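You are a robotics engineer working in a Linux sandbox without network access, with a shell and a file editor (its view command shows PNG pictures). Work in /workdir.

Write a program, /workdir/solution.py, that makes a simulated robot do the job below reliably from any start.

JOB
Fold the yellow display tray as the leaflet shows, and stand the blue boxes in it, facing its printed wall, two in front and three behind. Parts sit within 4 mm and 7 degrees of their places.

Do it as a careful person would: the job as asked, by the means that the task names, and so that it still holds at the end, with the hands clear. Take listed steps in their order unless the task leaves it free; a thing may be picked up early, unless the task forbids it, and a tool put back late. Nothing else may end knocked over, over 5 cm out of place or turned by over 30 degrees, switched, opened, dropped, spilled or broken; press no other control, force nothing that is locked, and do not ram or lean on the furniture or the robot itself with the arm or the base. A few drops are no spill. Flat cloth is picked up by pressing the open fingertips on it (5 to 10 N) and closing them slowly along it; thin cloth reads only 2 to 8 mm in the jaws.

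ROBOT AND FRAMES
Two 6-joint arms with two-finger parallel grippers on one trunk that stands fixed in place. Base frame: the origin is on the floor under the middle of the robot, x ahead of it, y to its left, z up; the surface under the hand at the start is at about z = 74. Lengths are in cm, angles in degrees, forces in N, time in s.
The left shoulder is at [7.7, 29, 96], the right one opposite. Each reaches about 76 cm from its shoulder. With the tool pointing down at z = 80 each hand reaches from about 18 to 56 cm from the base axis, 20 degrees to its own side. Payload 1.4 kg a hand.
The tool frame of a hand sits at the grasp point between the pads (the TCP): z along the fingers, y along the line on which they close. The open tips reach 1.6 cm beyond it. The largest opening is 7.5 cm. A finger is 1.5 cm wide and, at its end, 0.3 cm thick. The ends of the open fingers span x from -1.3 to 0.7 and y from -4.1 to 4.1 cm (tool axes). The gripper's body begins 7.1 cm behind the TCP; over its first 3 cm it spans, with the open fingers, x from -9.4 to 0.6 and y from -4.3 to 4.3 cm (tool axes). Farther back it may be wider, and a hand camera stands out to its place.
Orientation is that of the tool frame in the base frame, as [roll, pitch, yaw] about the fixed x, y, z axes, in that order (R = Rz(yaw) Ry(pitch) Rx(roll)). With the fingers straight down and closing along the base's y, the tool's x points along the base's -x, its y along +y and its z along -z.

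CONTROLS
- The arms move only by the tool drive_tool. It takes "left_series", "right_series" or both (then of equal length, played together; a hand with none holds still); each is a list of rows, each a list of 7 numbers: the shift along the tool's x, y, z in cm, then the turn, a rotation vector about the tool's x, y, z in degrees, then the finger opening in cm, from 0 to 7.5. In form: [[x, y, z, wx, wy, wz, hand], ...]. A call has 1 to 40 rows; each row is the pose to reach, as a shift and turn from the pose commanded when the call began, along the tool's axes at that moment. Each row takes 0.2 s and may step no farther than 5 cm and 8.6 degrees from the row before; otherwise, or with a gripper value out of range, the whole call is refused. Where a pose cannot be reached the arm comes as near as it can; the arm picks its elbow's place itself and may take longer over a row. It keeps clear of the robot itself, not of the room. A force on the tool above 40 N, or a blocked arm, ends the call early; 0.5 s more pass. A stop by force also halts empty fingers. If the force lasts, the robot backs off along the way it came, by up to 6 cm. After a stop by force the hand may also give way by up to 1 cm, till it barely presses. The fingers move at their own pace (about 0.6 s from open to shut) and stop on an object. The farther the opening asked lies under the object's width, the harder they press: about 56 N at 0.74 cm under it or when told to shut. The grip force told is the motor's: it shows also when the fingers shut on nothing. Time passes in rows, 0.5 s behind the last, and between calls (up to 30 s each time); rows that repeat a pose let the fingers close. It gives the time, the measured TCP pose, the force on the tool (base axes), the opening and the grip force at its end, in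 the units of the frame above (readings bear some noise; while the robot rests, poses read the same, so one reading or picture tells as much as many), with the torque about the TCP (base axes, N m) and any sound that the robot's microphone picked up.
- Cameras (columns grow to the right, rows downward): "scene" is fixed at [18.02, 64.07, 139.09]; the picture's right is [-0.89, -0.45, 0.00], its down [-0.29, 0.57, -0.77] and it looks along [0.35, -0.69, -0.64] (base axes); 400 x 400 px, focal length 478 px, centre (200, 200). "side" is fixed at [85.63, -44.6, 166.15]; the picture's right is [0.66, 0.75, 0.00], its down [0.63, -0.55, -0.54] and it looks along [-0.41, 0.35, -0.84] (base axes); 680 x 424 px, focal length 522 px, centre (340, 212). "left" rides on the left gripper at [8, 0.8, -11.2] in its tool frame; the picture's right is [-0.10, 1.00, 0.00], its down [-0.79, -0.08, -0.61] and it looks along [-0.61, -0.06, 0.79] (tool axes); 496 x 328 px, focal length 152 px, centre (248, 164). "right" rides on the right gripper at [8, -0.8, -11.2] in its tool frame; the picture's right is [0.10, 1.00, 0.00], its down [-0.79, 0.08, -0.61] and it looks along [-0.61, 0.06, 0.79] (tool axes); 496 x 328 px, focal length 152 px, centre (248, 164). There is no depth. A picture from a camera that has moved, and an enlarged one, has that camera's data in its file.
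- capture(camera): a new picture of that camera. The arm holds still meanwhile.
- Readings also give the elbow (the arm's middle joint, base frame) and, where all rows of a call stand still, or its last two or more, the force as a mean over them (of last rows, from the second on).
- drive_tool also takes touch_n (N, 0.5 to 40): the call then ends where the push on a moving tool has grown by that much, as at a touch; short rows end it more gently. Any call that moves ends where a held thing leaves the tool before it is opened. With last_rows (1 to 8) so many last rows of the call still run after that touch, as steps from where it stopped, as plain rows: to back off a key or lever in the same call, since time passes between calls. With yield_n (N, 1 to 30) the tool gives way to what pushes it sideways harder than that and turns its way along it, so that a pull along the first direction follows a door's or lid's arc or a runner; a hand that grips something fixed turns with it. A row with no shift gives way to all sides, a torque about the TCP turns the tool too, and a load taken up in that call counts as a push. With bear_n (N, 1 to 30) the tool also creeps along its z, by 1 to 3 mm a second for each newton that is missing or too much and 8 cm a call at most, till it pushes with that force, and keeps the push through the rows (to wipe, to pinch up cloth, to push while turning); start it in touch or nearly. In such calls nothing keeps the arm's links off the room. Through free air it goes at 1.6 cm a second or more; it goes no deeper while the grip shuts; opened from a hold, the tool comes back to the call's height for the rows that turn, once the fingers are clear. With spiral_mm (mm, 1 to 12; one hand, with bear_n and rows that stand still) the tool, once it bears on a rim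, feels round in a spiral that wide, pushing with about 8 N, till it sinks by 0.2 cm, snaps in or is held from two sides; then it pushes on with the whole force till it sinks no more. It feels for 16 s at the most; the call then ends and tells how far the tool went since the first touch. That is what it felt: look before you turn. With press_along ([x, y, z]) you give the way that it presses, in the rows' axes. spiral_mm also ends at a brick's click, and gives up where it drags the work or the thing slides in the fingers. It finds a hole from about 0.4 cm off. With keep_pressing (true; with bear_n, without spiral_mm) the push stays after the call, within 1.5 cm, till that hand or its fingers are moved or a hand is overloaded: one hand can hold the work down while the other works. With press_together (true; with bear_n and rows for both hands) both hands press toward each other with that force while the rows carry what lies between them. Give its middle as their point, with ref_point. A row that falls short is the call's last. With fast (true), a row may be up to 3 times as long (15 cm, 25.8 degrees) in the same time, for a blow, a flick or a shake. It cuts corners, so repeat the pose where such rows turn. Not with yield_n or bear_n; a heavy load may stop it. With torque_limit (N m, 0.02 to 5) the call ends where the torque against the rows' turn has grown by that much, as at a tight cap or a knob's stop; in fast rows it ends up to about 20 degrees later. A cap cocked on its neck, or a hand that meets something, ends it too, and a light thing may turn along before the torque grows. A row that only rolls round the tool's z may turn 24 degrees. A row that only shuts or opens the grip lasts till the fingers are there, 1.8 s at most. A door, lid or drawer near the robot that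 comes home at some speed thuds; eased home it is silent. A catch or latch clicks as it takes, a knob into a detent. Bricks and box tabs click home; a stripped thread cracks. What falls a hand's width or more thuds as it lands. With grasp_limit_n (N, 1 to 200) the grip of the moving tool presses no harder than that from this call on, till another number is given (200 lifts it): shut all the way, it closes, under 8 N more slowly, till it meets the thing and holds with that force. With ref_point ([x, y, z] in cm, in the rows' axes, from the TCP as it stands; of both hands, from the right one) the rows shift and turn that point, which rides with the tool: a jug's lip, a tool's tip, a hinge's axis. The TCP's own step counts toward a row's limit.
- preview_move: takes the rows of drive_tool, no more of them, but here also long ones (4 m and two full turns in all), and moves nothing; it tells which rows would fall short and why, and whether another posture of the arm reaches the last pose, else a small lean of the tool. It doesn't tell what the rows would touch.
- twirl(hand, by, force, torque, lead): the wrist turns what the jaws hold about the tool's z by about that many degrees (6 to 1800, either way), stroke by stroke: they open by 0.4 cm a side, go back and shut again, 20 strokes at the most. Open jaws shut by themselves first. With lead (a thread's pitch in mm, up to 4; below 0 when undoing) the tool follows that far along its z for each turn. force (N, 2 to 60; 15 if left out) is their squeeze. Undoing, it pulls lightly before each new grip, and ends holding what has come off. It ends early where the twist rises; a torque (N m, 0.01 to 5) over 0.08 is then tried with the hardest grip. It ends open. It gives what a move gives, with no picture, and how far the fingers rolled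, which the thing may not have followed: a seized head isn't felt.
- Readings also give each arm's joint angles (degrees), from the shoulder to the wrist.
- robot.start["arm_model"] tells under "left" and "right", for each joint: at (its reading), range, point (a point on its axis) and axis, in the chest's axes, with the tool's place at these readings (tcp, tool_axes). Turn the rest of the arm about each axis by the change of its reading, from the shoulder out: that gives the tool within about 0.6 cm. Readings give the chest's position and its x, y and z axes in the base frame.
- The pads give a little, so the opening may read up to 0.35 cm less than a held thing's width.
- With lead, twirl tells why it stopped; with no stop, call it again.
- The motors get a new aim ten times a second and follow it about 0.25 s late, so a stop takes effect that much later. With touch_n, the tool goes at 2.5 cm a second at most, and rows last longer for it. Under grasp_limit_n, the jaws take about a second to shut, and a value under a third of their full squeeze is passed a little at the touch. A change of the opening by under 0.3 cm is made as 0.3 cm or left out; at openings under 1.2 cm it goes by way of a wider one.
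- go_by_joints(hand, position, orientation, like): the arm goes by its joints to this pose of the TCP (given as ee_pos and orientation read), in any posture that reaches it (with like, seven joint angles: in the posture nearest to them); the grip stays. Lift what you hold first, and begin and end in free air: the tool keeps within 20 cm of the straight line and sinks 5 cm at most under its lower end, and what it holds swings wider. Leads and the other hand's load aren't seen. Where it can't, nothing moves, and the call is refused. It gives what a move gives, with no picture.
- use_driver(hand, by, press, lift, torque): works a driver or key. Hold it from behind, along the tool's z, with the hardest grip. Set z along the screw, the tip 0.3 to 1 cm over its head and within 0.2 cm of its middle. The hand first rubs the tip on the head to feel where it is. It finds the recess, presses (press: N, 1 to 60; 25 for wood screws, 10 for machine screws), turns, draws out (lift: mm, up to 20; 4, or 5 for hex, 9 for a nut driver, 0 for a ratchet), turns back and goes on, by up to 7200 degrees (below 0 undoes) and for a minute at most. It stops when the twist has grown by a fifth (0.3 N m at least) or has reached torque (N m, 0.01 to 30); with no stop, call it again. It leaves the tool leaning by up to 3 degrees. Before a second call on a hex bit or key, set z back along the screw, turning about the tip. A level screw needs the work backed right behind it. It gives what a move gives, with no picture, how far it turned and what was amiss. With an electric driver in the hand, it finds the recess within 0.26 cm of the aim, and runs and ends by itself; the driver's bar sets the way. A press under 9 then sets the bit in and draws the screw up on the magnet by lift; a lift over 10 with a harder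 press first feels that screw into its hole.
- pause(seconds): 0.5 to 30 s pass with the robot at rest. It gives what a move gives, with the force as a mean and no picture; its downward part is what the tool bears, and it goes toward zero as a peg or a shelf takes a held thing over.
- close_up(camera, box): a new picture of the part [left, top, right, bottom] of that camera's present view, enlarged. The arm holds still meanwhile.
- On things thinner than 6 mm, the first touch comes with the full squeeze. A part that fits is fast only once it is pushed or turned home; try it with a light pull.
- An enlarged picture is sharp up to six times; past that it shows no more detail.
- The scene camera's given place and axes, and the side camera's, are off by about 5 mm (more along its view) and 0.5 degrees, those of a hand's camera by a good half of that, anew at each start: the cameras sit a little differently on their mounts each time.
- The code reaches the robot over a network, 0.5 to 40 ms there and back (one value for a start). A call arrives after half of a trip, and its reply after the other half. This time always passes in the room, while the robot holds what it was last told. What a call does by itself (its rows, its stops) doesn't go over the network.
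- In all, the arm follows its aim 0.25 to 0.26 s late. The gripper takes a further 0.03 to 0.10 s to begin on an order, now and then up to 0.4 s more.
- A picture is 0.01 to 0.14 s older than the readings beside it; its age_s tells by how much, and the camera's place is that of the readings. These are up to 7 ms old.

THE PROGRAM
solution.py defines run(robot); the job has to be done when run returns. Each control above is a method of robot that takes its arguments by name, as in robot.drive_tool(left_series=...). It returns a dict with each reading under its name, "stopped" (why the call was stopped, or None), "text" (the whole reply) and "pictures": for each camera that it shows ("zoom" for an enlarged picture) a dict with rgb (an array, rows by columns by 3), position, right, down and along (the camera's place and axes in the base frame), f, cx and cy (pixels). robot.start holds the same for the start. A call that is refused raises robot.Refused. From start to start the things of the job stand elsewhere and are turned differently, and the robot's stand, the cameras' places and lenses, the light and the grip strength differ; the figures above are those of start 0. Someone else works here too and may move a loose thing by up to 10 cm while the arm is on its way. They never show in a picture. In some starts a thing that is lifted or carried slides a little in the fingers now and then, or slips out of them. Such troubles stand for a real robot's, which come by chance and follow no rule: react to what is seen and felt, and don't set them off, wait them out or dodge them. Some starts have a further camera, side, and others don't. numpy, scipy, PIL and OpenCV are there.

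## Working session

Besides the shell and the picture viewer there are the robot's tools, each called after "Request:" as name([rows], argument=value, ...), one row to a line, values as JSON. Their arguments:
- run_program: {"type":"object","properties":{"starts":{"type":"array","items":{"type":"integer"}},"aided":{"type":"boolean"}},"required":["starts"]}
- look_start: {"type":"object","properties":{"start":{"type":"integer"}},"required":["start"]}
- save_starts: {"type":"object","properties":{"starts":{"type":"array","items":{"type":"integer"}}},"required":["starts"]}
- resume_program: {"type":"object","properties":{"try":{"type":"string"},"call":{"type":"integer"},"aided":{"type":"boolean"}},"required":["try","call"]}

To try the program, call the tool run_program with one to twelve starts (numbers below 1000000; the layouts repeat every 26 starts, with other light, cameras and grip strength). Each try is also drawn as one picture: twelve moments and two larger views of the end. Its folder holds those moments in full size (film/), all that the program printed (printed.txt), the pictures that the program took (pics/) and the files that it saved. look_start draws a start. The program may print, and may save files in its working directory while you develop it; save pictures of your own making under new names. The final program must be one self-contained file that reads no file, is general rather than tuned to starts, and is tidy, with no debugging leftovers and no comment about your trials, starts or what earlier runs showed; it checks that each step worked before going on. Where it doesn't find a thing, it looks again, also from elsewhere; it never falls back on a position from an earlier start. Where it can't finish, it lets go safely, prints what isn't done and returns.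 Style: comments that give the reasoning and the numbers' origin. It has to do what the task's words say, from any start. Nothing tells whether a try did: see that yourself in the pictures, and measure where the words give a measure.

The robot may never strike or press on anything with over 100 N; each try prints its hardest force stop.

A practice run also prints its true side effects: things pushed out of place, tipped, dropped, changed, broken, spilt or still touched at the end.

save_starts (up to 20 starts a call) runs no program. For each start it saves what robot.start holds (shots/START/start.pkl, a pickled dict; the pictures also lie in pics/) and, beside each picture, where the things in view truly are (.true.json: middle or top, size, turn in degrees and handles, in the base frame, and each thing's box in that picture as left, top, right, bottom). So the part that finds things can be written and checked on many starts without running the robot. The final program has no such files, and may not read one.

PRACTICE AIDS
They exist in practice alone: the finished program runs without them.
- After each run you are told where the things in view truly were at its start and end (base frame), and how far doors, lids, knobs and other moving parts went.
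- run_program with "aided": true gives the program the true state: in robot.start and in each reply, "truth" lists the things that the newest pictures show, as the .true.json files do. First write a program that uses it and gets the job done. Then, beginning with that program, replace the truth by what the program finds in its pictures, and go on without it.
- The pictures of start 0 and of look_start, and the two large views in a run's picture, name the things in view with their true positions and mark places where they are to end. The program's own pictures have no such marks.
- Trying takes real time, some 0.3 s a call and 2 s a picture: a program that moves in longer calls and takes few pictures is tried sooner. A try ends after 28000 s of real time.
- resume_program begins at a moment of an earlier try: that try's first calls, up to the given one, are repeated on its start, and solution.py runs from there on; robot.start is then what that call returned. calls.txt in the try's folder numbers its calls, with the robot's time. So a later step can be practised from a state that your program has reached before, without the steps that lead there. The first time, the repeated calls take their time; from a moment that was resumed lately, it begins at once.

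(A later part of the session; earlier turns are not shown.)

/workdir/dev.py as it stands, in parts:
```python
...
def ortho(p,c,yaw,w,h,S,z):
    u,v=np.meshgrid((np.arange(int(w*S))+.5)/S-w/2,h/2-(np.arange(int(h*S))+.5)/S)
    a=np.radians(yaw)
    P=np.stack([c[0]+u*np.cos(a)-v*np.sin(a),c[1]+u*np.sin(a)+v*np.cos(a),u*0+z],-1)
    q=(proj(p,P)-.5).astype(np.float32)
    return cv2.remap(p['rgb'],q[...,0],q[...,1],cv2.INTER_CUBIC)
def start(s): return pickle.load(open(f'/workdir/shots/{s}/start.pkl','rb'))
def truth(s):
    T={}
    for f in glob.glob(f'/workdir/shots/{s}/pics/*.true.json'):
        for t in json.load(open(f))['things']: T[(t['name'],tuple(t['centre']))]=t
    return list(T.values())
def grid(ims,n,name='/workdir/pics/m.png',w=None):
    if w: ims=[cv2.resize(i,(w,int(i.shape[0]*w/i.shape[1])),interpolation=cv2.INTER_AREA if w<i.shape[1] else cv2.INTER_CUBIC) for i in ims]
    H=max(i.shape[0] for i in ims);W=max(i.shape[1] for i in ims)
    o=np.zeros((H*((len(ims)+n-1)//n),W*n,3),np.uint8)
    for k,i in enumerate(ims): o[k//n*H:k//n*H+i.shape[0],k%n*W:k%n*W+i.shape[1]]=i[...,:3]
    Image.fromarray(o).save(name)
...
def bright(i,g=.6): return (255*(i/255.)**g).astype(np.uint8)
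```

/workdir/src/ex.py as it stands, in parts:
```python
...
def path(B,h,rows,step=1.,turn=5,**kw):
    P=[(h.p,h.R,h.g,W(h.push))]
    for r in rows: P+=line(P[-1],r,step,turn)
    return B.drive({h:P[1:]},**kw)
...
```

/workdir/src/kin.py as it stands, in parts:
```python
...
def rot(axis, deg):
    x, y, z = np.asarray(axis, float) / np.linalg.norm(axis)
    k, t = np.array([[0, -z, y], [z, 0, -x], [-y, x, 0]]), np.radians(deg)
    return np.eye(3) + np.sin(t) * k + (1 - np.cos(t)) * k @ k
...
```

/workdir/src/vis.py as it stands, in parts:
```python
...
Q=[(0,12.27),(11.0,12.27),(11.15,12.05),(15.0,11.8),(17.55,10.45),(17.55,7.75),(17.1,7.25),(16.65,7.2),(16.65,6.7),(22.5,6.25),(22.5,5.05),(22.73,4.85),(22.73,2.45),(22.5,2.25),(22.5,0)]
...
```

```bash
cd /workdir; cat src/kin.py src/mot.py
```

```text
import numpy as np
from scipy.spatial.transform import Rotation as Rot

def rot(axis, deg):
    x, y, z = np.asarray(axis, float) / np.linalg.norm(axis)
    k, t = np.array([[0, -z, y], [z, 0, -x], [-y, x, 0]]), np.radians(deg)
    return np.eye(3) + np.sin(t) * k + (1 - np.cos(t)) * k @ k
def wrap(a, period=360.): return (a + period / 2) % period - period / 2
def turn_between(axis, a, b):
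    return np.degrees(np.arctan2(np.linalg.det([axis, a, b]), a @ b - (a @ axis) * (b @ axis)))
def rpy(R): return [float(v) for v in Rot.from_matrix(R).as_euler('xyz', degrees=True)]
def from_rpy(a): return Rot.from_euler('xyz', a, degrees=True).as_matrix()
def rotvec(R): return Rot.from_matrix(R).as_rotvec(degrees=True)
X, Y, Z = np.eye(3)
DOWN = np.diag([-1., 1., -1.])
def ori(heading, tilt=0., spin=0.):
    """fingers lean towards heading by tilt; spin about the tool's own z (ccw from above)"""
    return rot(Z, heading) @ rot(Y, -tilt) @ rot(Z, spin) @ DOWN

class Chain:
    J = [0, 1, 3, 4, 5, 6]
    def __init__(s, m, chest):
        s.q0 = np.array(m['at'])[s.J]
        s.lim = np.array(m['range'])[s.J]
        s.pt = np.array(m['point'])[s.J] + chest
        s.ax = np.array(m['axis'])[s.J]
        s.ax /= np.linalg.norm(s.ax, axis=1)[:, None]
        s.tcp = np.array(m['tcp']) + chest
        s.R = Rot.from_matrix(np.array(m['tool_axes']).T).as_matrix()
    def fk(s, q, full=False):
        R, t = np.eye(3), np.zeros(3)
        pts, axs = [], []
        Rs = Rot.from_rotvec(s.ax * np.radians(q - s.q0)[:, None]).as_matrix()
        for i in range(6):
            pts.append(R @ s.pt[i] + t); axs.append(R @ s.ax[i])
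            t = t + R @ (s.pt[i] - Rs[i] @ s.pt[i]); R = R @ Rs[i]
        p = R @ s.tcp + t
        return (p, R @ s.R, np.array(pts), np.array(axs)) if full else (p, R @ s.R)
    def guess(s, p, R):
        a, c, n = s.ax, s.pt, s.ax[1]
        D = R @ s.R.T
        w0 = c[5] + a[5] * (a[5] @ (c[4] - c[5]))
        w = p + D @ (w0 - s.tcp) - c[0]
        d0 = turn_between(a[0], w0 - c[0], w)
        back = rot(a[0], -d0)
        D, w = back @ D, c[0] + back @ w
        now = turn_between(a[4], n, a[5])
        d4 = np.sign(now) * np.degrees(np.arccos(np.clip(n @ D @ a[5], -1, 1))) - now
        pitch = turn_between(n, rot(a[4], d4) @ a[5], D @ a[5])
        d5 = turn_between(a[5], a[4], rot(a[4], -d4) @ rot(n, -pitch) @ D @ a[4])
        upper, fore = c[2] - c[1], c[3] - c[2]
        span = w - rot(n, pitch) @ (w0 - c[3]) - c[1]
        cos = (span @ span - upper @ upper - fore @ fore) / (2 * np.linalg.norm(upper) * np.linalg.norm(fore))
        now = turn_between(n, upper, fore)
        d2 = np.sign(now) * np.degrees(np.arccos(np.clip(cos, -1, 1))) - now
        d1 = turn_between(n, upper + rot(n, d2) @ fore, span)
        return s.q0 + [d0, d1, d2 * np.sign(n @ a[2]), (pitch - d1 - d2) * np.sign(n @ a[3]), d4, d5]
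    def ik(s, p, R, q=None):
        q = wrap(s.guess(p, R))
        for _ in range(6):
            p1, R1, pts, axs = s.fk(q, True)
            e = np.r_[p - p1, 20 * np.radians(rotvec(R @ R1.T))]
            if not 0.01 < np.linalg.norm(e) < 2: break
            Jm = np.vstack([np.cross(axs, p1 - pts).T, 20 * axs.T])
            q = q + np.degrees(np.linalg.solve(Jm.T @ Jm + 1.0 * np.eye(6), Jm.T @ e))
        return q, np.linalg.norm(e) + max(0, -s.room(q))
    def room(s, q): return min((q - s.lim[:, 0]).min(), (s.lim[:, 1] - q).min())
import pickle
from kin import *
np.set_printoptions(precision=2,suppress=True,linewidth=170)
LOGF=open('out.txt','w')
def say(*a): print(*a,file=LOGF,flush=True)
def rv(w): return Rot.from_rotvec(w,degrees=True).as_matrix()
class Hand:
    def __init__(s, name, st):
        s.name = name; s.side=1 if name=='left' else -1
        s.chain = Chain(st['arm_model'][name], np.array(st['chest position']))
        s.off=np.zeros(6); s.shift=np.zeros(3); s.lean=np.eye(3)
        s.band=np.array([.2,.7,.6,.5,.35,.35]); s.dirn=np.zeros(6)
        s.base = s.chain.pt[0]
        s.read(st); s.p,s.R=s.tp,s.tR; s.cp,s.cR=s.mp,s.mR; s.qd=s.q.copy()
        s.g = min(7.5,max(0,st[name+'_grip_width']))
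    C=np.array([47.,-7,74]); K=np.array([80,80,80,10,10,10.]); push=np.zeros(3)
    def flex(s,q,F):
        p,R,pts,axs=s.chain.fk(q+s.off,True)
        F=W(F); return np.degrees((np.cross(axs,p+R@TIP-pts)@F[:3]+axs@F[3:])/100/s.K)
    def true(s,q):
        p,R=s.chain.fk(q+s.off); return s.C+s.lean@(p-s.C)+s.shift,s.lean@R
    def solve(s,p,R,q):
        q,e=s.chain.ik(s.C+s.lean.T@(np.asarray(p)-s.shift-s.C),s.lean.T@R,q+s.off); return q-s.off,e
    def read(s, r):
        n = s.name
        if n+'_ee_pos' not in r: return
        s.mp = np.array(r[n+'_ee_pos']); s.mR = from_rpy(r[n+'_orientation'])
        s.F = np.array(r[n+'_wrist_force']); s.w = r[n+'_grip_width']; s.gf=r[n+'_grip_force']
        s.q = np.array(r[n+'_joint angles'])[Chain.J]
        s.tp,s.tR=s.true(s.q); s.tp=s.tp+s.mp-s.chain.fk(s.q)[0]
    def head(s,p): return np.degrees(np.arctan2(p[1]-s.base[1],p[0]-s.base[0]))
    def info(s):
        return f"{s.name[0]} tip{s.tp+s.tR@TIP} d{s.tp-s.p} F{s.F} w{s.w}"
TIP=np.array([.1,0,1.6])
def W(F): return np.r_[F,np.zeros(6-len(F))].astype(float)
def line(a, b, step=2., turn=5.):
    (p0,R0,g0,f0),(p1,R1,g1,f1)=a,b
    w=rotvec(R1@R0.T); f0,f1=W(f0),W(f1)
    n=max(1,int(np.ceil(max(np.linalg.norm(np.asarray(p1)-p0)/step,np.linalg.norm(w)/turn,np.linalg.norm((f1-f0)/[2,2,2,30,30,30])))))
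    return [(p0+(np.asarray(p1)-p0)*k/n, rv(w*k/n)@R0, g1,f0+(f1-f0)*k/n) for k in range(1,n+1)]
def corners(g): return np.array([[x,y*(g/2+t),1.6] for x in(-.5,.7) for y in(1,-1) for t in(0,.3)])
def low(R,g=0): return (corners(g)@R.T)[:,2].min()
class Bot:
    def __init__(s, robot):
        s.r = robot; s.log=[]; s.n=0
        s.L = Hand('left', robot.start); s.Rt = Hand('right', robot.start)
        s.last=robot.start
    def took(s, r):
        s.last=r; s.n+=1
        s.L.read(r); s.Rt.read(r)
        if r.get('stopped'): say('STOP', r['stopped'])
        for l in r['text'].split('\n'):
            if not l.startswith(('stopped','time','left_','right_','chest','taken')) and 'of its own' not in l and 'joints allow' not in l: say('TXT',l)
        return r
    def jump(s, h, p, R):
        q,e=h.solve(np.array(p,float),R,h.q)
        if e>.1: say('IK short',e)
        cp,cR=h.chain.fk(q)
        r=s.took(s.r.go_by_joints(hand=h.name, position=[float(v) for v in cp], orientation=rpy(cR)))
        for o in(s.L,s.Rt): o.cp,o.cR,o.p,o.R,o.qd,o.push=o.mp,o.mR,o.tp,o.tR,o.q,np.zeros(3)
        h.p=np.array(p,float); h.R=R; h.cp,h.cR=cp,cR; h.qd=q; h.dirn=np.zeros(6)
        return r
    def drive(s, paths, ff=1., **kw):
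        n=max(len(v) for v in paths.values()); C={}; Q={h:[(h.qd,h.g)]*n for h in(s.L,s.Rt)}
        for h,v in paths.items():
            C[h]=[]; worst=0; Q[h]=[]
            for p,R,g,F in v+[v[-1]]*(n-len(v)):
                q,e=h.solve(p,R,h.qd); worst=max(worst,e)
                h.dirn=np.clip(h.dirn+(q-h.qd)/.1,-1,1); h.qd=q; h.push=F; Q[h].append((q,g))
                C[h].append((*h.chain.fk(q+ff*h.band*h.dirn+h.flex(q,F)),g))
            if worst>.1: s.save(); raise RuntimeError(f'IK short {h.name} {worst} {q}')
            h.p,h.R,h.g=np.array(v[-1][0],float),v[-1][1],v[-1][2]
        gp=[gap(spheres(s.L,*a),spheres(s.Rt,*b)) for a,b in zip(Q[s.L],Q[s.Rt])]
        if min(gp)<1.5: say('GAP',np.round(gp,1))
        if min(gp)<0: s.save(); raise RuntimeError('gap')
        H=(s.L,s.Rt); rows=[[C[h][i] if h in C else (h.cp,h.cR,h.g) for h in H] for i in range(n)]
        while rows:
            fine=[[(h.cp,h.cR,0) for h in H]]
            for nxt in rows:
                d=[(a[0],b[0]-a[0],a[1],rotvec(b[1]@a[1].T),b[2]) for a,b in zip(fine[-1],nxt)]
                m=int(max(max(np.linalg.norm(e[1])/4.5,np.linalg.norm(e[3])/8.3) for e in d))+1
                fine+=[[(p+dp*k/m,rv(w*k/m)@R,g) for p,dp,R,w,g in d] for k in range(1,m+1)]
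            rows=fine[1:]
            r=s.took(s.r.drive_tool(**{h.name+'_series':[[float(x) for x in (*(h.cR.T@(v[j][0]-h.cp)),*rotvec(h.cR.T@v[j][1]),v[j][2])] for v in rows[:40]] for j,h in enumerate(H) if h in C or np.linalg.norm(rows[-1][j][0]-h.cp)>.001},**kw))
            for h,v in zip(H,rows[:40][-1]): h.cp,h.cR,_=v
            if 'left the tool' in (r.get('stopped') or ''):
                rows=rows[int(r['stopped'].split('row ')[1].split()[0])-1:]
                for h in H:
                    h.cp,h.cR=h.mp,h.mR
                continue
            if r.get('stopped') or 'out of reach' in r['text']:
                s.save(); raise RuntimeError('short')
            rows=rows[40:]
        return r
    def preview(s,h,p,R):
        q,e=h.solve(np.asarray(p)-R@TIP,R,h.qd); p,R=h.chain.fk(q)
        return q.round(),round(e,2),s.r.preview_move(**{h.name+'_series':[[float(x) for x in (*(h.cR.T@(p-h.cp)),*rotvec(h.cR.T@R),h.g)]]})['text']
    def move(s,h,p=None,R=None,g=None,step=2.,hold=0,F=(0,0,0),**kw):
        b=(h.p if p is None else np.array(p,float),h.R if R is None else R,h.g if g is None else g,np.array(F,float))
        return s.drive({h:line((h.p,h.R,h.g,h.push),b,step)+[b]*hold},**kw)
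    def tip(s,h,p,R=None,g=None,**kw):
        R=h.R if R is None else R
        return s.move(h,np.asarray(p)-R@TIP,R,g,**kw)
    def finger(s,h,p,R,y,g=None,F=(0,0,0),M=(0,0,0),x=0,**kw):
        """put the point at tool y (tip level) at p, with force F there"""
        d=R[:,1]*y+R[:,0]*x
        return s.tip(h,np.asarray(p)-d,R,g,F=np.r_[F,np.cross(d,F)+M],**kw)
    def keep(s,r,key,tag):
        p=dict(r['pictures'][key]); p['tag']=tag; p['truth']=r.get('truth'); p['n']=s.n
        for h in (s.L,s.Rt): p[h.name+'_hand']=dict(p=h.p.copy(),R=h.R,mp=h.mp,mR=h.mR,q=h.q,F=h.F,w=h.w,tp=h.tp,tR=h.tR,dirn=h.dirn.copy())
        s.log.append(p); return p
    def shot(s,cam,tag=''):
        p=s.keep(s.took(s.r.capture(camera=cam)),cam,tag); p['cam']=cam; return p
    def view(s,cam):
        if cam in('scene','side'): return s.views[cam]
        h=s.L if cam=='left' else s.Rt; k=h.side
        return dict(position=h.mp+h.mR@[8,.8*k,-11.2],right=h.mR@[-.1*k,.995,0],down=h.mR@[-.79,-.08*k,-.61],along=h.mR@[-.61,-.06*k,.79],f=152.3,cx=248,cy=164)
    def zoom(s,cam,P,half,tag=''):
        v=s.view(cam); d=np.asarray(P,float)-v['position']; z=d@v['along']
        u=v['cx']+v['f']*(d@v['right'])/z; w=v['cy']+v['f']*(d@v['down'])/z; r=half*v['f']/z
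        W,H=2*v['cx'],2*v['cy']; r=min(r,H/2); rx=r*W/H
        u=np.clip(u,rx,W-rx); w=np.clip(w,r,H-r)
        p=s.keep(s.took(s.r.close_up(camera=cam,box=[int(u-rx),int(w-r),int(u+rx),int(w+r)])),'zoom',tag); p['cam']=cam; return p
    def init_views(s,n):
        s.views={c:{k:v for k,v in p.items() if k!='rgb'} for c,p in pickle.load(open(f'/workdir/shots/{n}/start.pkl','rb'))['pictures'].items()}
    def save(s): pickle.dump(s.log,open('log.pkl','wb'))
    def mark(s):
        pickle.dump((s.L,s.Rt,s.n),open(f'mark{s.n}.pkl','wb')); say('MARK',s.n)
    def restore(s,run,n):
        import glob
        s.L,s.Rt,s.n=pickle.load(open(glob.glob(f'/workdir/runs/{run:03d}_*')[0]+f'/mark{n}.pkl','rb'))
    def tray(s):
        t=[t for t in s.last['truth'] if t['name']=='yellow display tray'][0]
        return np.array([*t['centre'][:2],74.]),t['yaw']
    def frame(s):
        c,yaw=s.tray(); Rt=rot(Z,yaw)
        return (lambda x,y,z: c+Rt@np.array([x,y,z],float)),yaw+90
    def rel(s,h):
        c,yaw=s.tray(); Rt=rot(Z,yaw)
        return f"{h.name[0]} {Rt.T@(h.tp+h.tR@TIP-c)} F{(Rt.T@h.F).round(1)} y{(Rt.T@h.tR[:,1])} w{h.w} g{h.gf}"
    def state(s):
        o=[]
        for t in s.last.get('truth',[]):
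            if t['name']=='yellow display tray': o.insert(0,f"tray{t['centre']} yaw{t['yaw']} tilt{t['tilt']}")
            elif 'now' in t and abs(t['now'])>2.5: o.append(''.join(w[0] for w in t['name'].split()[3:])+f"={t['now']:.0f}")
        return ' '.join(o[:1]+sorted(o[1:]))
def cal11(B):
    B.L.off=np.array([.69,.55,.19,-2.47,2.85,-.23]); B.L.shift=np.array([-.48,-.12,.32]); B.L.lean=rv([.61,-.69,0])
    B.Rt.off=np.array([.06,.13,-.36,-2.94,.9,-3.87]); B.Rt.shift=np.array([-1.22,.27,.2]); B.Rt.lean=rv([.03,-.11,0])
def _tool_spheres():
    S=[]
    for x in(-7.9,-5.5,-3.2,-.9):
        for y in(-2.9,0,2.9): S.append((x,y,-8.6,1.9))
    S+=[(-4.3,0,z,3.2) for z in(-12,-14.5,-17)]+[(-8.3,0,-11.3,2.2)]
    S+=[(x,0,-12.3,1.) for x in(0,2,4,6)]+[(8.3,0,-11.7,2.)]
    return np.array(S)
TS=_tool_spheres()
def spheres(h,q,g=0,true=True):
    p,R,pts,axs=h.chain.fk(q+(h.off if true else 0),True)
    F=[(x,s*(g/2+r*.5),z,r) for s in(1,-1) for x,z,r in((.1,1.1,.5),(-.2,0,.7),(-.5,-1.5,1),(-.6,-3.3,1.2),(-2.2,-3.6,1),(-.9,-5.5,1.5),(-3.5,-5.7,1.5),(-6,-6.6,1.2))]
    T=np.vstack([F,TS]); S=[np.c_[T[:,:3]@R.T+p,T[:,3]]]
    S.append([[*(pts[4]+np.sign(axs[4]@(pts[4]-pts[3]))*axs[4]*1.5),3.7],[*(pts[3]+pts[4])/2,3.5]])
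    S.append([[*(pts[3]+(pts[2]-pts[3])*t),4.2] for t in np.linspace(0,1,8)])
    S.append([[*(pts[1]+(pts[2]-pts[1])*t),4.8] for t in np.linspace(.3,1,5)])
    return np.vstack(S)
def gap(A,B): return (np.linalg.norm(A[:,None,:3]-B[None,:,:3],axis=2)-A[:,None,3]-B[None,:,3]).min()
```

```bash
cd /workdir; cat src/ex.py; cat solution.py
```

```text
from mot import *
def both(B,goals,step=2.,hold=0,**kw):
    """goals: hand -> (tip,R,g,F)"""
    ends={h:(np.asarray(p)-R@TIP,R,g,W(F)) for h,(p,R,g,F) in goals.items()}
    n=max(len(line((h.p,h.R,h.g,h.push),e,step)) for h,e in ends.items())
    P={}
    for h,(p,R,g,F) in ends.items():
        w=rotvec(R@h.R.T); f0=W(h.push)
        P[h]=[(h.p+(p-h.p)*k/n,rv(w*k/n)@h.R,g,f0+(F-f0)*k/n) for k in range(1,n+1)]; P[h]+=[P[h][-1]]*hold
    return B.drive(P,**kw)
def ang(B,n):
    v=[t['now'] for t in B.last['truth'] if n in t['name']]
    return v[0] if v else None
def pinch(B,h,hinge,out,o0,k,top,width=5.37,D=22,N=12):
    """hinge: point on crease (z=table), out: unit outward"""
    sg=np.sign(o0[:,1]@-out); ax=np.cross(out,Z); O=lambda r: rot(ax,r)@o0
    g=width+1.5; p=hinge-.7*out+.25*Z
    B.finger(h,p+7*Z,O(-2),sg*g/2,g); B.shot(h.name)
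    B.finger(h,p,O(-2),sg*g/2,step=1.)
    B.finger(h,p,O(-2),sg*g/2,F=-D*Z,M=-ax*20)
    B.finger(h,p,O(-2),sg*(width+.6)/2,0,F=-4*out-D*Z,M=-ax*20,grasp_limit_n=N,hold=5); say('pinched',B.rel(h),B.state())
    for an in (10,20,30,top):
        m=k*np.radians(min(an,.4*an+9))
        B.finger(h,p,O(an-2),sg*h.w/2,0,F=-4*out-D*Z,M=ax*m)
    say('rolled',B.rel(h),B.state())
    B.finger(h,p,O(10),sg*h.w/2,0,F=-10*Z)
    B.finger(h,p,O(10),sg*h.w/2,7,hold=2)
    say('let go',B.state())
def row(p,R,y,g,F=0*Z,M=0*Z,x=.45):
    d=R[:,1]*y+R[:,0]*x
    return (p-d-R@TIP,R,g,np.r_[F,np.cross(d,F)+M])
def path(B,h,rows,step=1.,turn=5,**kw):
    P=[(h.p,h.R,h.g,W(h.push))]
    for r in rows: P+=line(P[-1],r,step,turn)
    return B.drive({h:P[1:]},**kw)
def stroke(B,h,H,out,o0,th0,top,D=20,k=55,N=20,width=5.37,n=1):
    ax=np.cross(out,Z); face=th0>30
    O=lambda r: rot(ax,r)@o0; sg=np.sign(o0[:,1]@-out)
    span=lambda th:width*max(0,np.cos(np.radians(th)))
    g=min(7.4,span(th0)+1.7); p=H-.9*out; Do=4*(th0<4)
    path(B,h,[row(p+(2+width*np.sin(np.radians(th0)))*Z,O(-2),sg*g/2,g)],2)
    path(B,h,[row(p,O(-2),sg*g/2,g),row(p,O(-2),sg*g/2,g,-(D+Do)*Z,-ax*Do*g)])
    if face: p=H-.3*out
    w=.3 if face else span(th0)+.9
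    path(B,h,[row(p,O(-2),sg*w/2,0,-(D+Do)*Z-out*max(0,N-16)*.5*(not face),-ax*Do*w)]*(10 if face else 6),grasp_limit_n=N); w=h.w; say('shut',B.rel(h),B.state())
    th=max(th0,np.degrees(np.arccos(np.clip(w/width,0,1))))
    while h.chain.room(h.solve(*row(p,O(top),sg*w/2,0)[:2],h.qd)[0])<6: top-=1
    path(B,h,[row(p,O(r),sg*w/2,0,(-out*3*(not face)-D*Z)*np.interp(r+th,[30,60],[1,.7]),ax*k*np.radians(min(th+r+2-th0,.4*(th+r)+7*n))/n) for r in np.linspace(0,top,8)],turn=4); say('rolled',top,B.rel(h),B.state())
    w=h.w; g=min(7.4,w+2.5); r0=top*.5 if w>1.5 else 0
    p=h.tp+h.tR@(TIP+[.45,sg*w/2,0]); p[2]=H[2]
    path(B,h,[row(p,O(top+(r0-top)*t),sg*(w+(g-w)*t)/2,w+(g-w)*t,-D*Z*.4) for t in np.linspace(0,1,6)[1:]],turn=7)
    p=h.tp+h.tR@(TIP+[.45,sg*h.w/2,0]); p[2]=H[2]
    path(B,h,[row(p,O(r0),sg*g/2,g),row(p+1*Z,O(r0),sg*g/2,g),row(p+7*Z,O(0),sg*g/2,g)],2)
    B.shot(h.name); say('free',B.state())
def wstroke(B,h,sy,top,X0=7,**kw):
    T,a=B.frame(); V=lambda x,y,z:T(x,y,z)-T(0,0,0)
    stroke(B,h,T(X0,6.9*sy,.25),V(0,sy,0),ori(a+90,6),ang(B,'front wall' if sy<0 else 'back wall') or 0,top,**kw)
def fstroke(B,h,th0,top,**kw):
    T,a=B.frame(); V=lambda x,y,z:T(x,y,z)-T(0,0,0); sx=-h.side
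    stroke(B,h,T(16.9*sx,0,.25),V(sx,0,0),ori(a,6),th0,top,k=35,width=5.6,**kw)
def hold(B,h,F=18,X0=8,Y0=-.6):
    T,a=B.frame(); V=lambda x,y,z:T(x,y,z)-T(0,0,0); sx=-h.side
    o=rot(V(0,1,0),sx*15)@ori(a,5)
    B.move(h); B.move(h,h.p+Z); B.tip(h,T(X0*sx,Y0,max(2,h.p[2]-75.6)),o,0); B.tip(h,T(X0*sx,Y0,.3),step=1); B.tip(h,T(X0*sx,Y0,.3),F=-F*Z)
def ear(B,h,sy,top=132,r=4.8,z=1.8,th=80,e0=-25):
    T,a=B.frame(); V=lambda x,y,z:T(x,y,z)-T(0,0,0); sx=-h.side
    t=np.radians(th); w=V(0,sy*np.cos(t),np.sin(t)); nin=V(0,-sy*np.sin(t),np.cos(t)); H=T(11*sx,6.9*sy,.125)+z*w
    def at(ph,g,m=0,up=0,y=0):
        t=np.radians(ph); e=np.cos(t)*V(sx,0,0)+np.sin(t)*nin; n=np.cos(t)*nin-np.sin(t)*V(sx,0,0)
        R=np.stack([sy*e,np.cross(-w,sy*e),-w],1)
        return row(H+r*e+up*w+y*n,R,0,g,-Z*1.*(g==0 and ph>40),m*np.cross(e,n),x=0)
    e1=0
    while h.chain.room(h.solve(*at(e1,0)[:2],h.qd)[0])<3: e1+=2
    def wide(ph,g,up=0): return (at(ph,g,up=up)[0],*at(e1,g)[1:])
    path(B,h,[wide(e0,6.5,6)],2)
    path(B,h,[wide(e0,6.5),wide(e1-10,3)]+[at(e1,0)]*9,grasp_limit_n=15); say('got',e1,B.rel(h),B.state())
    for A in ((max(e1,15),30,45,60,75,90),(105,120,140,top)):
        path(B,h,[at(ph,0,8*np.radians(.4*ph+9)) for ph in A]); say('ear',A[-1],B.rel(h),B.state())
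    path(B,h,[at(ph,0,8*np.radians(max(0,ph-80))) for ph in np.linspace(top,85,7)]+[at(83,2.5)]*3+[at(83,2.5,up=6)]); B.shot(h.name); say('free',B.state())
def carry(B,h,p,yaw,q,yaw2,tilt=20,z=15):
    def pose(p,yaw,z): return np.array([*p,74+z]),rot(Z,yaw+90)@rot(Y,-tilt)@DOWN
    B.tip(h,*pose(p,yaw,13),6.5); B.tip(h,*pose(p,yaw,4.5)); B.move(h,g=0,hold=4,grasp_limit_n=10); say('box',h.w,h.gf)
    B.tip(h,*pose(p,yaw,z)); B.tip(h,*pose(q,yaw2,z)); B.tip(h,*pose(q,yaw2,4.5)); B.move(h,g=6.5,hold=2); B.tip(h,*pose(q,yaw2,z))
def park(B,h): B.tip(h,[30,26*h.side,92],ori(0,0))
def trial(B,h,H,out,o0,Din,Dout,N,side=0,width=5.37,g=7.0):
    ax=np.cross(out,Z); O=lambda r: rot(ax,r)@o0; sg=np.sign(o0[:,1]@-out); p=H-.9*out
    def st():
        c=h.tp+h.tR@TIP; y=h.tR[:,1]*sg*h.w/2
        return f"in({(c+y-H)@out:.2f},{(c+y)[2]-74:.2f}) out({(c-y-H)@out:.2f},{(c-y)[2]-74:.2f}) Fz{h.F[2]:.0f} w{h.w} g{h.gf}"
    F=-(Din+Dout)*Z
    path(B,h,[row(p+1.5*Z,O(-2),sg*g/2,g)]*2+[row(p,O(-2),sg*g/2,g),row(p,O(-2),sg*g/2,g,F,-ax*Dout*g)]*1+[row(p,O(-2),sg*g/2,g,F,-ax*Dout*g)],1.5); a=st()
    w=width+.9
    path(B,h,[row(p,O(-2),sg*w/2,0,F-side*out,-ax*Dout*w)]*6,grasp_limit_n=N); say(Din,Dout,N,side,a,'->',st(),B.L.F,B.L.tp)
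    path(B,h,[row(p,O(-2),sg*w/2,0),row(p+1*Z,O(-2),sg*w/2,g)])
def close(B,h,Y0=0,tilt=5):
    T,a=B.frame(); V=lambda x,y,z:T(x,y,z)-T(0,0,0); sx=-h.side; o0=ori(a,tilt); sg=np.sign(o0[:,1]@V(-sx,0,0))
    def at(u,z,ro,g,fu=0,fz=0,m=0): return row(T(sx*(11.3+u),Y0,z),rot(V(0,1,0),sx*ro)@o0,sg*g/2,g,V(sx*fu,0,fz),V(0,-sx*m,0),x=0)
    return at
def over(B,h,sy,top,X0=7,k=55):
    T,a=B.frame(); V=lambda x,y,z:T(x,y,z)-T(0,0,0); H=T(X0,6.9*sy,.125); out=V(0,sy,0); o0=ori(a+90,6)
    th0=ang(B,'front wall' if sy<0 else 'back wall'); ax=np.cross(out,Z); O=lambda r: rot(ax,r)@o0; sg=np.sign(o0[:,1]@-out)
    g=min(7.4,5.37*np.cos(np.radians(th0))+2); p=H-.9*out+.125*Z
    path(B,h,[row(p+7*Z,O(0),sg*g/2,g)],2)
    path(B,h,[row(p,O(0),sg*g/2,g),row(p,O(0),sg*g/2,g,-12*Z)])
    path(B,h,[row(p+.4*out,O(r),sg*w/2,w,-12*Z) for w,r in zip(np.linspace(g-1.5,.6,8),[4,8,10,10,10,8,6,4])]+[row(p+.4*out,O(4),sg*.3,.6,-6*Z)]*2,grasp_limit_n=40); say('shut',B.rel(h),B.state())
    at=lambda r,m=1,g=.6,up=1.3: row(H+rot(ax,r)@Z*up,O(r),0,g,M=ax*m*k*np.radians(.4*(r+88)+7))
    while h.chain.room(h.solve(*at(top)[:2],h.qd)[0])<5: top-=1
    path(B,h,[at(r) for r in np.linspace(4,top,9)],turn=6); say('rolled',top,B.rel(h),B.state())
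    path(B,h,[at(r,m) for r,m in zip(np.linspace(top,-8,9),np.linspace(1,0,9))]+[at(-8,0,2.5)]*2+[at(-8,0,2.5,7)],2,turn=8); B.shot(h.name); say('free',B.state())
def flatten(B,h,sy,top=158,X0=6,k=55,r=4.4):
    T,a=B.frame(); V=lambda x,y,z:T(x,y,z)-T(0,0,0); H=T(X0,6.9*sy,.125); out=V(0,sy,0); o=ori(a+90,6); sg=np.sign(o[:,1]@-out)
    th0=ang(B,'front wall' if sy<0 else 'back wall'); g=3.2
    def at(th,m=0,off=0*Z):
        t=np.radians(th); e=out*np.cos(t)+Z*np.sin(t); n=-out*np.sin(t)+Z*np.cos(t)
        return row(H+r*e-.125*n+off,o,-sg*g/2,g,k*np.radians(m)/r*(n-.3*e*np.clip((th-90)/20,0,1)))
    path(B,h,[at(th0-15,0,4*Z)],2); path(B,h,[at(th0-15)]); off=0*Z
    for th in (95,110,122,134,142,146,top):
        path(B,h,[at(th,min(th-th0,.4*th+7)*np.interp(th,[134,148,160],[.6,1.6,1.6]),off)]); e=h.p-off-h.tp; off=off+.7*out*(e@out); say(th,round(e@out,2),B.rel(h),B.state())
    rest=.6*(top-12)
    path(B,h,[at(th,max(0,th-rest)*.7) for th in np.linspace(top,rest-8,8)[1:]]+[at(rest-8,0,4*Z)],1.5); B.shot(h.name); say('free',B.state())
import sys; sys.path.insert(0,'/workdir/src')
from ex import *
def run(robot):
    B=Bot(robot); B.init_views(11); B.restore(57,251); L,R=B.L,B.Rt
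    at=close(B,R); T,a=B.frame(); ex=T(1,0,0)-T(0,0,0); off=0
    for i,A in enumerate(([(-2,7,0,3.5)],[(-.35,7,0,0)]*3,[(-.35,5.6,0,0)],[(-.35,5.4,0,0,0,-10)],[(-.35,5.4,0,0,0,-20)],[(-.35,5.4,0,0,0,-27)],[(-.35,5.6,0,0),(-.35,10,0,0)],[(8,14,10,0)]*10)):
        r=path(B,R,[at(v[0]+off,*v[1:]) for v in A],grasp_limit_n=40); e=(R.p-R.tp)@ex-off
        B.zoom('scene',T(11,0,3),7); say(A[-1],round(e,2),B.rel(R),B.state(),[k for k in r if not k.startswith(('left','right'))])
    B.mark(); B.save()
```

```bash
cd /workdir; cat src/vis.py fitcal.py dev.py o.py col.py; ls runs | tail -5; ls shots/11 shots/11/pics
```

```text
import cv2
from kin import *
from scipy.ndimage import map_coordinates
from scipy.optimize import least_squares
Q=[(0,12.27),(11.0,12.27),(11.15,12.05),(15.0,11.8),(17.55,10.45),(17.55,7.75),(17.1,7.25),(16.65,7.2),(16.65,6.7),(22.5,6.25),(22.5,5.05),(22.73,4.85),(22.73,2.45),(22.5,2.25),(22.5,0)]
def sample(a,b,step,inset=.25):
    a,b=np.array(a,float),np.array(b,float); l=np.linalg.norm(b-a)
    if l<2*inset+.2: return []
    n=max(1,int(round((l-2*inset)/step)))
    return [(a+(b-a)*(inset+(l-2*inset)*(k+.5)/n)/l,(b-a)/l) for k in range(n)]
def blank_edges(step=.6):
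    P,N=[],[]
    for sx in(1,-1):
        for sy in(1,-1):
            for a,b in zip(Q,Q[1:]):
                for p,t in sample(a,b,step):
                    P.append([p[0]*sx,p[1]*sy,.25]); N.append([-t[1]*sx,t[0]*sy,0])
    return np.array(P),np.array(N)
def axes(p):
    return Rot.from_matrix(np.stack([p['right'],p['down'],p['along']],1)).as_matrix()
def pix(p,C): return np.stack([p['cx']+p['f']*C[...,0]/C[...,2],p['cy']+p['f']*C[...,1]/C[...,2]],-1)
def yellowness(rgb):
    c=cv2.GaussianBlur(rgb.astype(np.float32),(0,0),.6)
    return c,(c[...,0]-c[...,2])/(c.sum(-1)+15)
def fit_cam(p,c,yaw,P=None,N=None):
    """true camera pose, given the blank's pose"""
    if P is None: P,N=blank_edges()
    Rt=rot(Z,yaw); P=P@Rt.T+c; N=N@Rt.T; T=np.cross(Z,N)
    col,yl=yellowness(p['rgb']); lin=col[...,0]-col[...,2]
    R0,t0=axes(p),p['position']; x=np.zeros(6); k=p['f']/152
    def cam(x,P): return (P-t0-x[:3])@(Rot.from_rotvec(x[3:],degrees=True).as_matrix()@R0)
    H,W=yl.shape
    for rad in(30,24,16,10,6,4,3,3):
        rad=rad*k if rad>4 else rad*max(1,k/2)
        C=cam(x,P); u=pix(p,C); t=pix(p,cam(x,P+.01*T))-u; n=np.stack([t[:,1],-t[:,0]],1); n/=np.linalg.norm(n,axis=1)[:,None]
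        n*=np.sign(((pix(p,cam(x,P+.01*N))-u)*n).sum(1))[:,None]
        s=np.arange(-rad-3,rad+3.01,.5); q=u[:,None]+s[None,:,None]*n[:,None]-.5
        ins=(q[...,0]>0)&(q[...,0]<W-1)&(q[...,1]>0)&(q[...,1]<H-1)
        v=map_coordinates(yl,[q[...,1],q[...,0]],order=1); w=map_coordinates(lin,[q[...,1],q[...,0]],order=1)
        g=map_coordinates(col[...,1],[q[...,1],q[...,0]],order=1)
        good=(v[:,:-10]>.25)&(v[:,10:]<.15)&ins[:,:-10]&ins[:,10:]&(g[:,10:]>.4*g[:,:-10])
        mid=(w[:,:-10]+w[:,10:])/2
        sc=np.where(good,(w[:,4:-6]-w[:,6:-4]),0)*(1-.5*np.abs(s[5:-5])/rad)
        j=sc.argmax(1); i=np.arange(len(j)); ok=(sc[i,j]>0)&(C[:,2]>1)
        d=s[j+5]+(w[i,j+5]-mid[i,j])/np.maximum(w[i,j+4]-w[i,j+6],1e-3)
        tgt=(u+d[:,None]*n)[ok]
        f=lambda x: np.r_[((pix(p,cam(x,P[ok]))-tgt)*n[ok]).sum(1),x[:3]*.3*rad/3,x[3:]*.05]
        r=least_squares(f,x,loss='soft_l1',f_scale=max(.4,rad/8)); x=r.x
    res=r.fun[:-6]
    return t0+x[:3],Rot.from_rotvec(x[3:],degrees=True).as_matrix()@R0,ok,res
def true_tool(p,c,yaw):
    t,R,ok,res=fit_cam(p,c,yaw); h=p[p['cam']+'_hand']
    D=R@axes(p).T
    return t+D@(h['mp']-p['position']),D@h['mR'],ok.sum(),np.median(np.abs(res))
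import sys; sys.path.insert(0,'src')
from vis import *
from dev import *
np.set_printoptions(precision=2,suppress=True,linewidth=170)
st=start(11)
def rv(w): return Rot.from_rotvec(w,degrees=True).as_matrix()
for hn in('left','right'):
    ch=Chain(st['arm_model'][hn],st['chest position'])
    D=[]
    for p in log(7):
        if p['tag']=='cal' and p['cam']==hn:
            tp,tR,n,e=true_tool(p,np.array([47.25,-6.9,74]),-91.4); D.append((p[hn+'_hand'],tp,tR))
    def model(x,h,mode):
        p0,R0=ch.fk(h['q']); p,R=ch.fk(h['q']+x[:6])
        if mode>=1: p=p0
        if mode==2: p=ch.fk(h['q']+x[18:24])[0]
        p=p+h['mp']-p0
        p=p+R@x[6:9]; R=R@rv(x[9:12])
        c=np.array([47,-7,74]);B=rv(x[15:18])
        return c+B@(p-c)+x[12:15],B@R
    for mode,sb in((0,.05),(0,3),(1,.05),(1,1),(2,.05)):
        sig=np.r_[[5]*6,[.3 if mode else 2]*3,[.3]*3,[sb]*3,[sb]*2,.3,[1]*6]
        def f(x):
            o=[]
            for h,tp,tR in D:
                p,R=model(x,h,mode); o+=[(p-tp)/.05,rotvec(R@tR.T)/.15]
            return np.r_[np.concatenate(o),x/sig]
        r=least_squares(f,np.zeros(24)); e=r.fun[:-24].reshape(-1,6)
        print(hn,mode,sb,'rms',np.sqrt((e**2).mean(0))*([.05]*3+[.15]*3),'\n   ',r.x)
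import numpy as np,cv2,pickle,json,glob
from PIL import Image
def proj(p,P):
    d=np.asarray(P,float)-p['position']
    z=d@p['along']
    return np.stack([p['cx']+p['f']*(d@p['right'])/z,p['cy']+p['f']*(d@p['down'])/z],-1)
def ortho(p,c,yaw,w,h,S,z):
    u,v=np.meshgrid((np.arange(int(w*S))+.5)/S-w/2,h/2-(np.arange(int(h*S))+.5)/S)
    a=np.radians(yaw)
    P=np.stack([c[0]+u*np.cos(a)-v*np.sin(a),c[1]+u*np.sin(a)+v*np.cos(a),u*0+z],-1)
    q=(proj(p,P)-.5).astype(np.float32)
    return cv2.remap(p['rgb'],q[...,0],q[...,1],cv2.INTER_CUBIC)
def start(s): return pickle.load(open(f'/workdir/shots/{s}/start.pkl','rb'))
def truth(s):
    T={}
    for f in glob.glob(f'/workdir/shots/{s}/pics/*.true.json'):
        for t in json.load(open(f))['things']: T[(t['name'],tuple(t['centre']))]=t
    return list(T.values())
def grid(ims,n,name='/workdir/pics/m.png',w=None):
    if w: ims=[cv2.resize(i,(w,int(i.shape[0]*w/i.shape[1])),interpolation=cv2.INTER_AREA if w<i.shape[1] else cv2.INTER_CUBIC) for i in ims]
    H=max(i.shape[0] for i in ims);W=max(i.shape[1] for i in ims)
    o=np.zeros((H*((len(ims)+n-1)//n),W*n,3),np.uint8)
    for k,i in enumerate(ims): o[k//n*H:k//n*H+i.shape[0],k%n*W:k%n*W+i.shape[1]]=i[...,:3]
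    Image.fromarray(o).save(name)
import os
def lastrun(k=-1): return '/workdir/runs/'+sorted(os.listdir('/workdir/runs'),key=lambda n:int(n.split('_')[0]))[k]
def run(n): return glob.glob(f'/workdir/runs/{n:03d}_*')[0]
def log(n=None): return pickle.load(open((lastrun() if n is None else run(n))+'/log.pkl','rb'))
def bright(i,g=.6): return (255*(i/255.)**g).astype(np.uint8)
import sys
from dev import *
r=lastrun(); print(r); import re; print(re.sub(r' ?(\by\[[^]]*\]|, 74.1| tilt0)','',open(r+'/out.txt').read()))
try:
    L=log(); n=int(sys.argv[1]) if len(sys.argv)>1 else 4
    grid([bright(p['rgb'][67:333] if p['rgb'].shape[0]==p['rgb'].shape[1] else p['rgb'],.8) for p in L],n,w=int(sys.argv[2]) if len(sys.argv)>2 else 400)
except Exception as e: print(e)
from dev import *
import sys; sys.path.insert(0,'src')
from kin import *
def lc(c): c=np.asarray(c,float)+6; return np.stack([np.log(c[...,0]/c[...,1]),np.log(c[...,2]/c[...,1])],-1)
out=np.full((700,1400,3),255,np.uint8)
rows=[]
for s in range(40):
    st=start(s); T=truth(s); tr=[t for t in T if t['name']=='yellow display tray'][0]; bx=[t for t in T if 'box' in t['name']]
    for cam,p in st['pictures'].items():
        im=cv2.GaussianBlur(p['rgb'].astype(np.float32),(0,0),.7); H,W=im.shape[:2]
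        def get(P):
            u=proj(p,P).astype(int); ok=(u[:,0]>=0)&(u[:,0]<W)&(u[:,1]>=0)&(u[:,1]<H)&((P-p['position'])@p['along']>1); return im[u[ok,1],u[ok,0]]
        r=np.random.rand(60,3)*2-1; R=rot(Z,tr['yaw'])
        y=get(tr['centre']+(r*[15,10,0])@R.T); a=np.random.rand(60)*7
        t=get(tr['centre']+np.c_[27*np.cos(a),18*np.sin(a),a*0]@R.T)
        b=np.vstack([get(x['centre']+r[:12]*[1,1,3]) for x in bx]) if cam in('scene','side') else np.zeros((0,3))
        if len(t)<10 or len(y)<10: continue
        m=np.median(lc(t),0); rows.append((s,cam,*m,*np.median(lc(y),0),np.median(t[:,1]),np.median(y[:,0])))
        for c,k in((t,(0,160,0)),(y,(230,160,0)),(b,(0,0,255))):
            for v in lc(c):
                cv2.circle(out,(int(400+v[0]*200),int(250-v[1]*200)),1,k); cv2.circle(out,(int(1050+(v[0]-m[0])*200),int(250-(v[1]-m[1])*200)),1,k)
for x in(400,1050):
    for k in range(-4,5): cv2.line(out,(x+k*100,0),(x+k*100,700),(0,0,0) if k==0 else (200,200,200)) if abs(k)<4 else 0; cv2.line(out,(0,250+k*100),(1400,250+k*100),(0,0,0) if k==0 else (200,200,200))
Image.fromarray(out).save('pics/c.png')
A=np.array([r[2:] for r in rows]); print(np.percentile(A,[0,5,50,95,100],axis=0).round(2))
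grid([start(s)['pictures']['scene']['rgb'] for s in range(0,40,2)],7,w=230)
054_start11
055_start11
056_start11
057_start11
058_start11
shots/11:
pics
start.pkl

shots/11/pics:
000_left.json
000_left.png
000_left.true.json
000_right.json
000_right.png
000_right.true.json
000_scene.json
000_scene.png
000_scene.true.json
000_side.json
000_side.png
000_side.true.json
```

View /workdir/start0/pics/000_side.png

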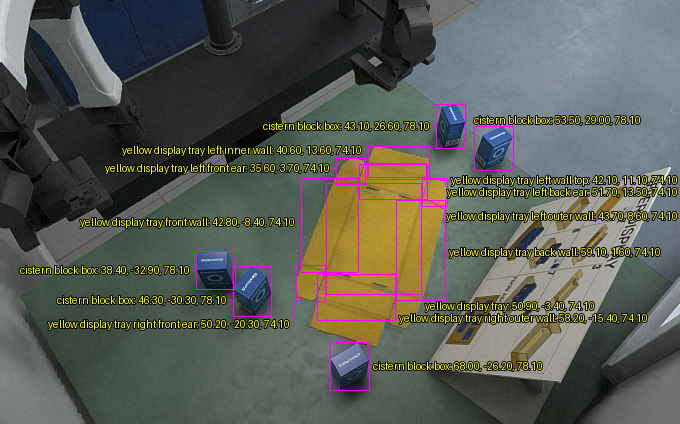

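```bash
cd /workdir; cat > lay.py <<'E'
from dev import *
import sys; sys.path.insert(0,'src')
from kin import *
from vis import Q
ims=[]
for s in range(26):
    st=start(s); T=truth(s); S=3
    p=st['pictures'].get('side',st['pictures']['scene'])
    im=bright(ortho(p,[55,-5],-90,125,90,S,74),.7).copy()
    px=lambda P:(int((-(P[1]+5)+62.5)*S),int((45-(P[0]-55))*S))
    for t in T:
        R=rot(Z,t['yaw'])[:2,:2]; c=np.array(t['centre'][:2])
        if 'box' in t['name']: cv2.polylines(im,[np.array([px(c+R@[a*2.7,b*1.8]) for a,b in((1,1),(1,-1),(-1,-1),(-1,1))])],True,(255,0,0),1)
    o=[(x*a,y*b) for a,b,q in((1,1,Q),(1,-1,Q[::-1]),(-1,-1,Q),(-1,1,Q[::-1])) for x,y in q]
    cv2.polylines(im,[np.array([px((38+y,-x)) for x,y in o])],True,(255,255,255),1)
    cv2.putText(im,str(s)+('' if 'side' in st['pictures'] else ' noside'),(5,20),0,.6,(255,255,255),2)
    ims.append(im)
grid(ims,5)
print(set(t['name'] for s in range(40) for t in truth(s)))
E
python3 lay.py
```

```text
Traceback (most recent call last):
  File "/workdir/lay.py", line 12, in <module>
    R=rot(Z,t['yaw'])[:2,:2]; c=np.array(t['centre'][:2])
            ~^^^^^^^
KeyError: 'yaw'
```

View /workdir/pics/m.png

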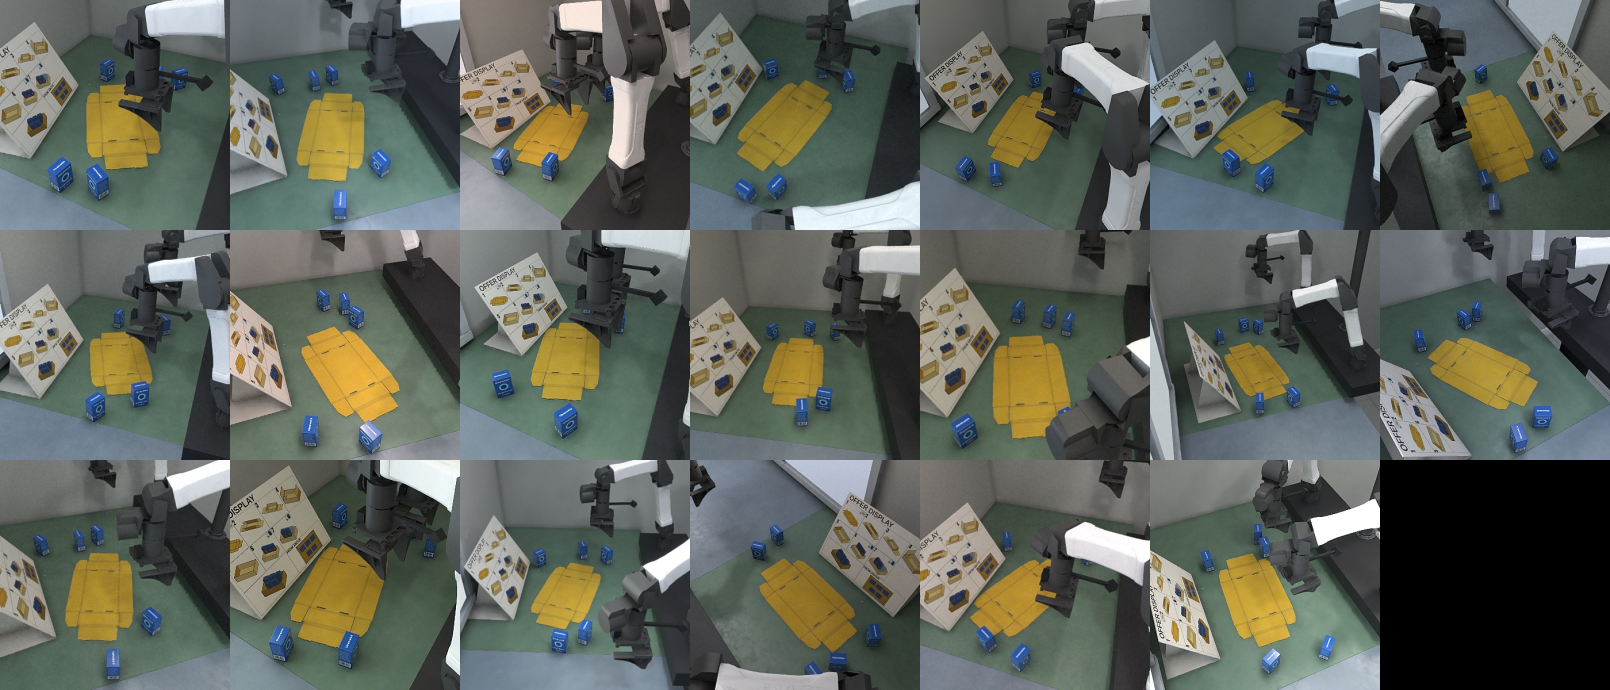

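```bash
cd /workdir; sed -i "s/t\['yaw'\]/t.get('yaw',0)/" lay.py; python3 lay.py; python3 -c "
from dev import *
for t in truth(11)[:30]: print({k:v for k,v in t.items() if k!='box'})" | cut -c1-330
```

```text
{'yellow display tray back wall', 'yellow display tray right wall top', 'yellow display tray left front ear', 'yellow display tray left inner wall', 'yellow display tray left outer wall', 'yellow display tray right back ear', 'yellow display tray right outer wall', 'yellow display tray left back ear', 'cistern block box', 'yellow display tray', 'yellow display tray right inner wall', 'yellow display tray front wall', 'yellow display tray right front ear', 'yellow display tray left wall top'}
{'name': 'yellow display tray', 'centre': [47.2, -6.9, 74.1], 'size': [22.6, 13.8, 0.3], 'yaw': -91.0, 'tilt': 0, 'foot_top_z': [74.0, 74.3]}
{'name': 'cistern block box', 'centre': [40.4, 20.1, 78.1], 'size': [5.4, 3.6, 8.2], 'yaw': -107.0, 'tilt': 0, 'foot_top_z': [74.0, 82.2]}
{'name': 'cistern block box', 'centre': [49.7, 25.2, 78.1], 'size': [5.4, 3.6, 8.2], 'yaw': -81.0, 'tilt': 0, 'foot_top_z': [74.0, 82.2]}
{'name': 'cistern block box', 'centre': [28.3, -24.8, 78.1], 'size': [5.4, 3.6, 8.2], 'yaw': -69.0, 'tilt': 0, 'foot_top_z': [74.0, 82.2]}
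{'name': 'cistern block box', 'centre': [41.0, -40.0, 78.1], 'size': [5.4, 3.6, 8.2], 'yaw': -106.0, 'tilt': 0, 'foot_top_z': [74.0, 82.2]}
{'name': 'cistern block box', 'centre': [57.0, -37.3, 78.1], 'size': [5.4, 3.6, 8.2], 'yaw': -111.0, 'tilt': 0, 'foot_top_z': [74.0, 82.2]}
{'name': 'yellow display tray left front ear', 'centre': [38.1, 7.4, 74.1], 'handles': [[38.6, 10.0, 74.1]], 'moves': 'turns', 'axis': [1.0, -0.02, 0.0], 'pivot': [37.9, 4.3, 74.1], 'now': 0.0, 'shut_open': [90.0, 0.0]}
{'name': 'yellow display tray left outer wall', 'centre': [47.6, 7.1, 74.1], 'moves': 'turns', 'axis': [1.0, -0.02, 0.0], 'pivot': [47.5, 4.4, 74.1], 'now': 0.0, 'shut_open': [90.0, 0.0]}
{'name': 'yellow display tray left wall top', 'centre': [47.6, 10.1, 74.1], 'moves': 'turns', 'axis': [1.0, -0.02, 0.0], 'pivot': [47.6, 9.7, 74.1], 'now': 0.0, 'shut_open': [90.0, 0.0]}
{'name': 'yellow display tray front wall', 'centre': [37.7, -6.7, 74.1], 'moves': 'turns', 'axis': [0.02, 1.0, 0.0], 'pivot': [40.3, -6.8, 74.1], 'now': 0.0, 'shut_open': [90.0, 0.0]}
{'name': 'yellow display tray left inner wall', 'centre': [47.7, 13.0, 74.1], 'handles': [[47.8, 14.8, 74.1]], 'moves': 'turns', 'axis': [1.0, -0.02, 0.0], 'pivot': [47.6, 10.4, 74.1], 'now': 0.0, 'shut_open': [90.0, 0.0]}
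{'name': 'yellow display tray left back ear', 'centre': [57.0, 6.9, 74.1], 'handles': [[56.7, 9.6, 74.1]], 'moves': 'turns', 'axis': [1.0, -0.02, 0.0], 'pivot': [57.1, 3.8, 74.1], 'now': 0.0, 'shut_open': [90.0, 0.0]}
{'name': 'yellow display tray back wall', 'centre': [56.8, -7.1, 74.1], 'moves': 'turns', 'axis': [-0.02, -1.0, 0.0], 'pivot': [54.1, -7.1, 74.1], 'now': 0.0, 'shut_open': [90.0, 0.0]}
{'name': 'yellow display tray right front ear', 'centre': [37.5, -20.8, 74.1], 'handles': [[37.8, -23.4, 74.1]], 'moves': 'turns', 'axis': [-1.0, 0.02, 0.0], 'pivot': [37.3, -17.7, 74.1], 'now': 0.0, 'shut_open': [90.0, 0.0]}
{'name': 'yellow display tray right outer wall', 'centre': [46.9, -20.9, 74.1], 'moves': 'turns', 'axis': [-1.0, 0.02, 0.0], 'pivot': [47.0, -18.2, 74.1], 'now': 0.0, 'shut_open': [90.0, 0.0]}
{'name': 'yellow display tray right wall top', 'centre': [46.8, -23.9, 74.1], 'moves': 'turns', 'axis': [-1.0, 0.02, 0.0], 'pivot': [46.8, -23.5, 74.1], 'now': 0.0, 'shut_open': [90.0, 0.0]}
```

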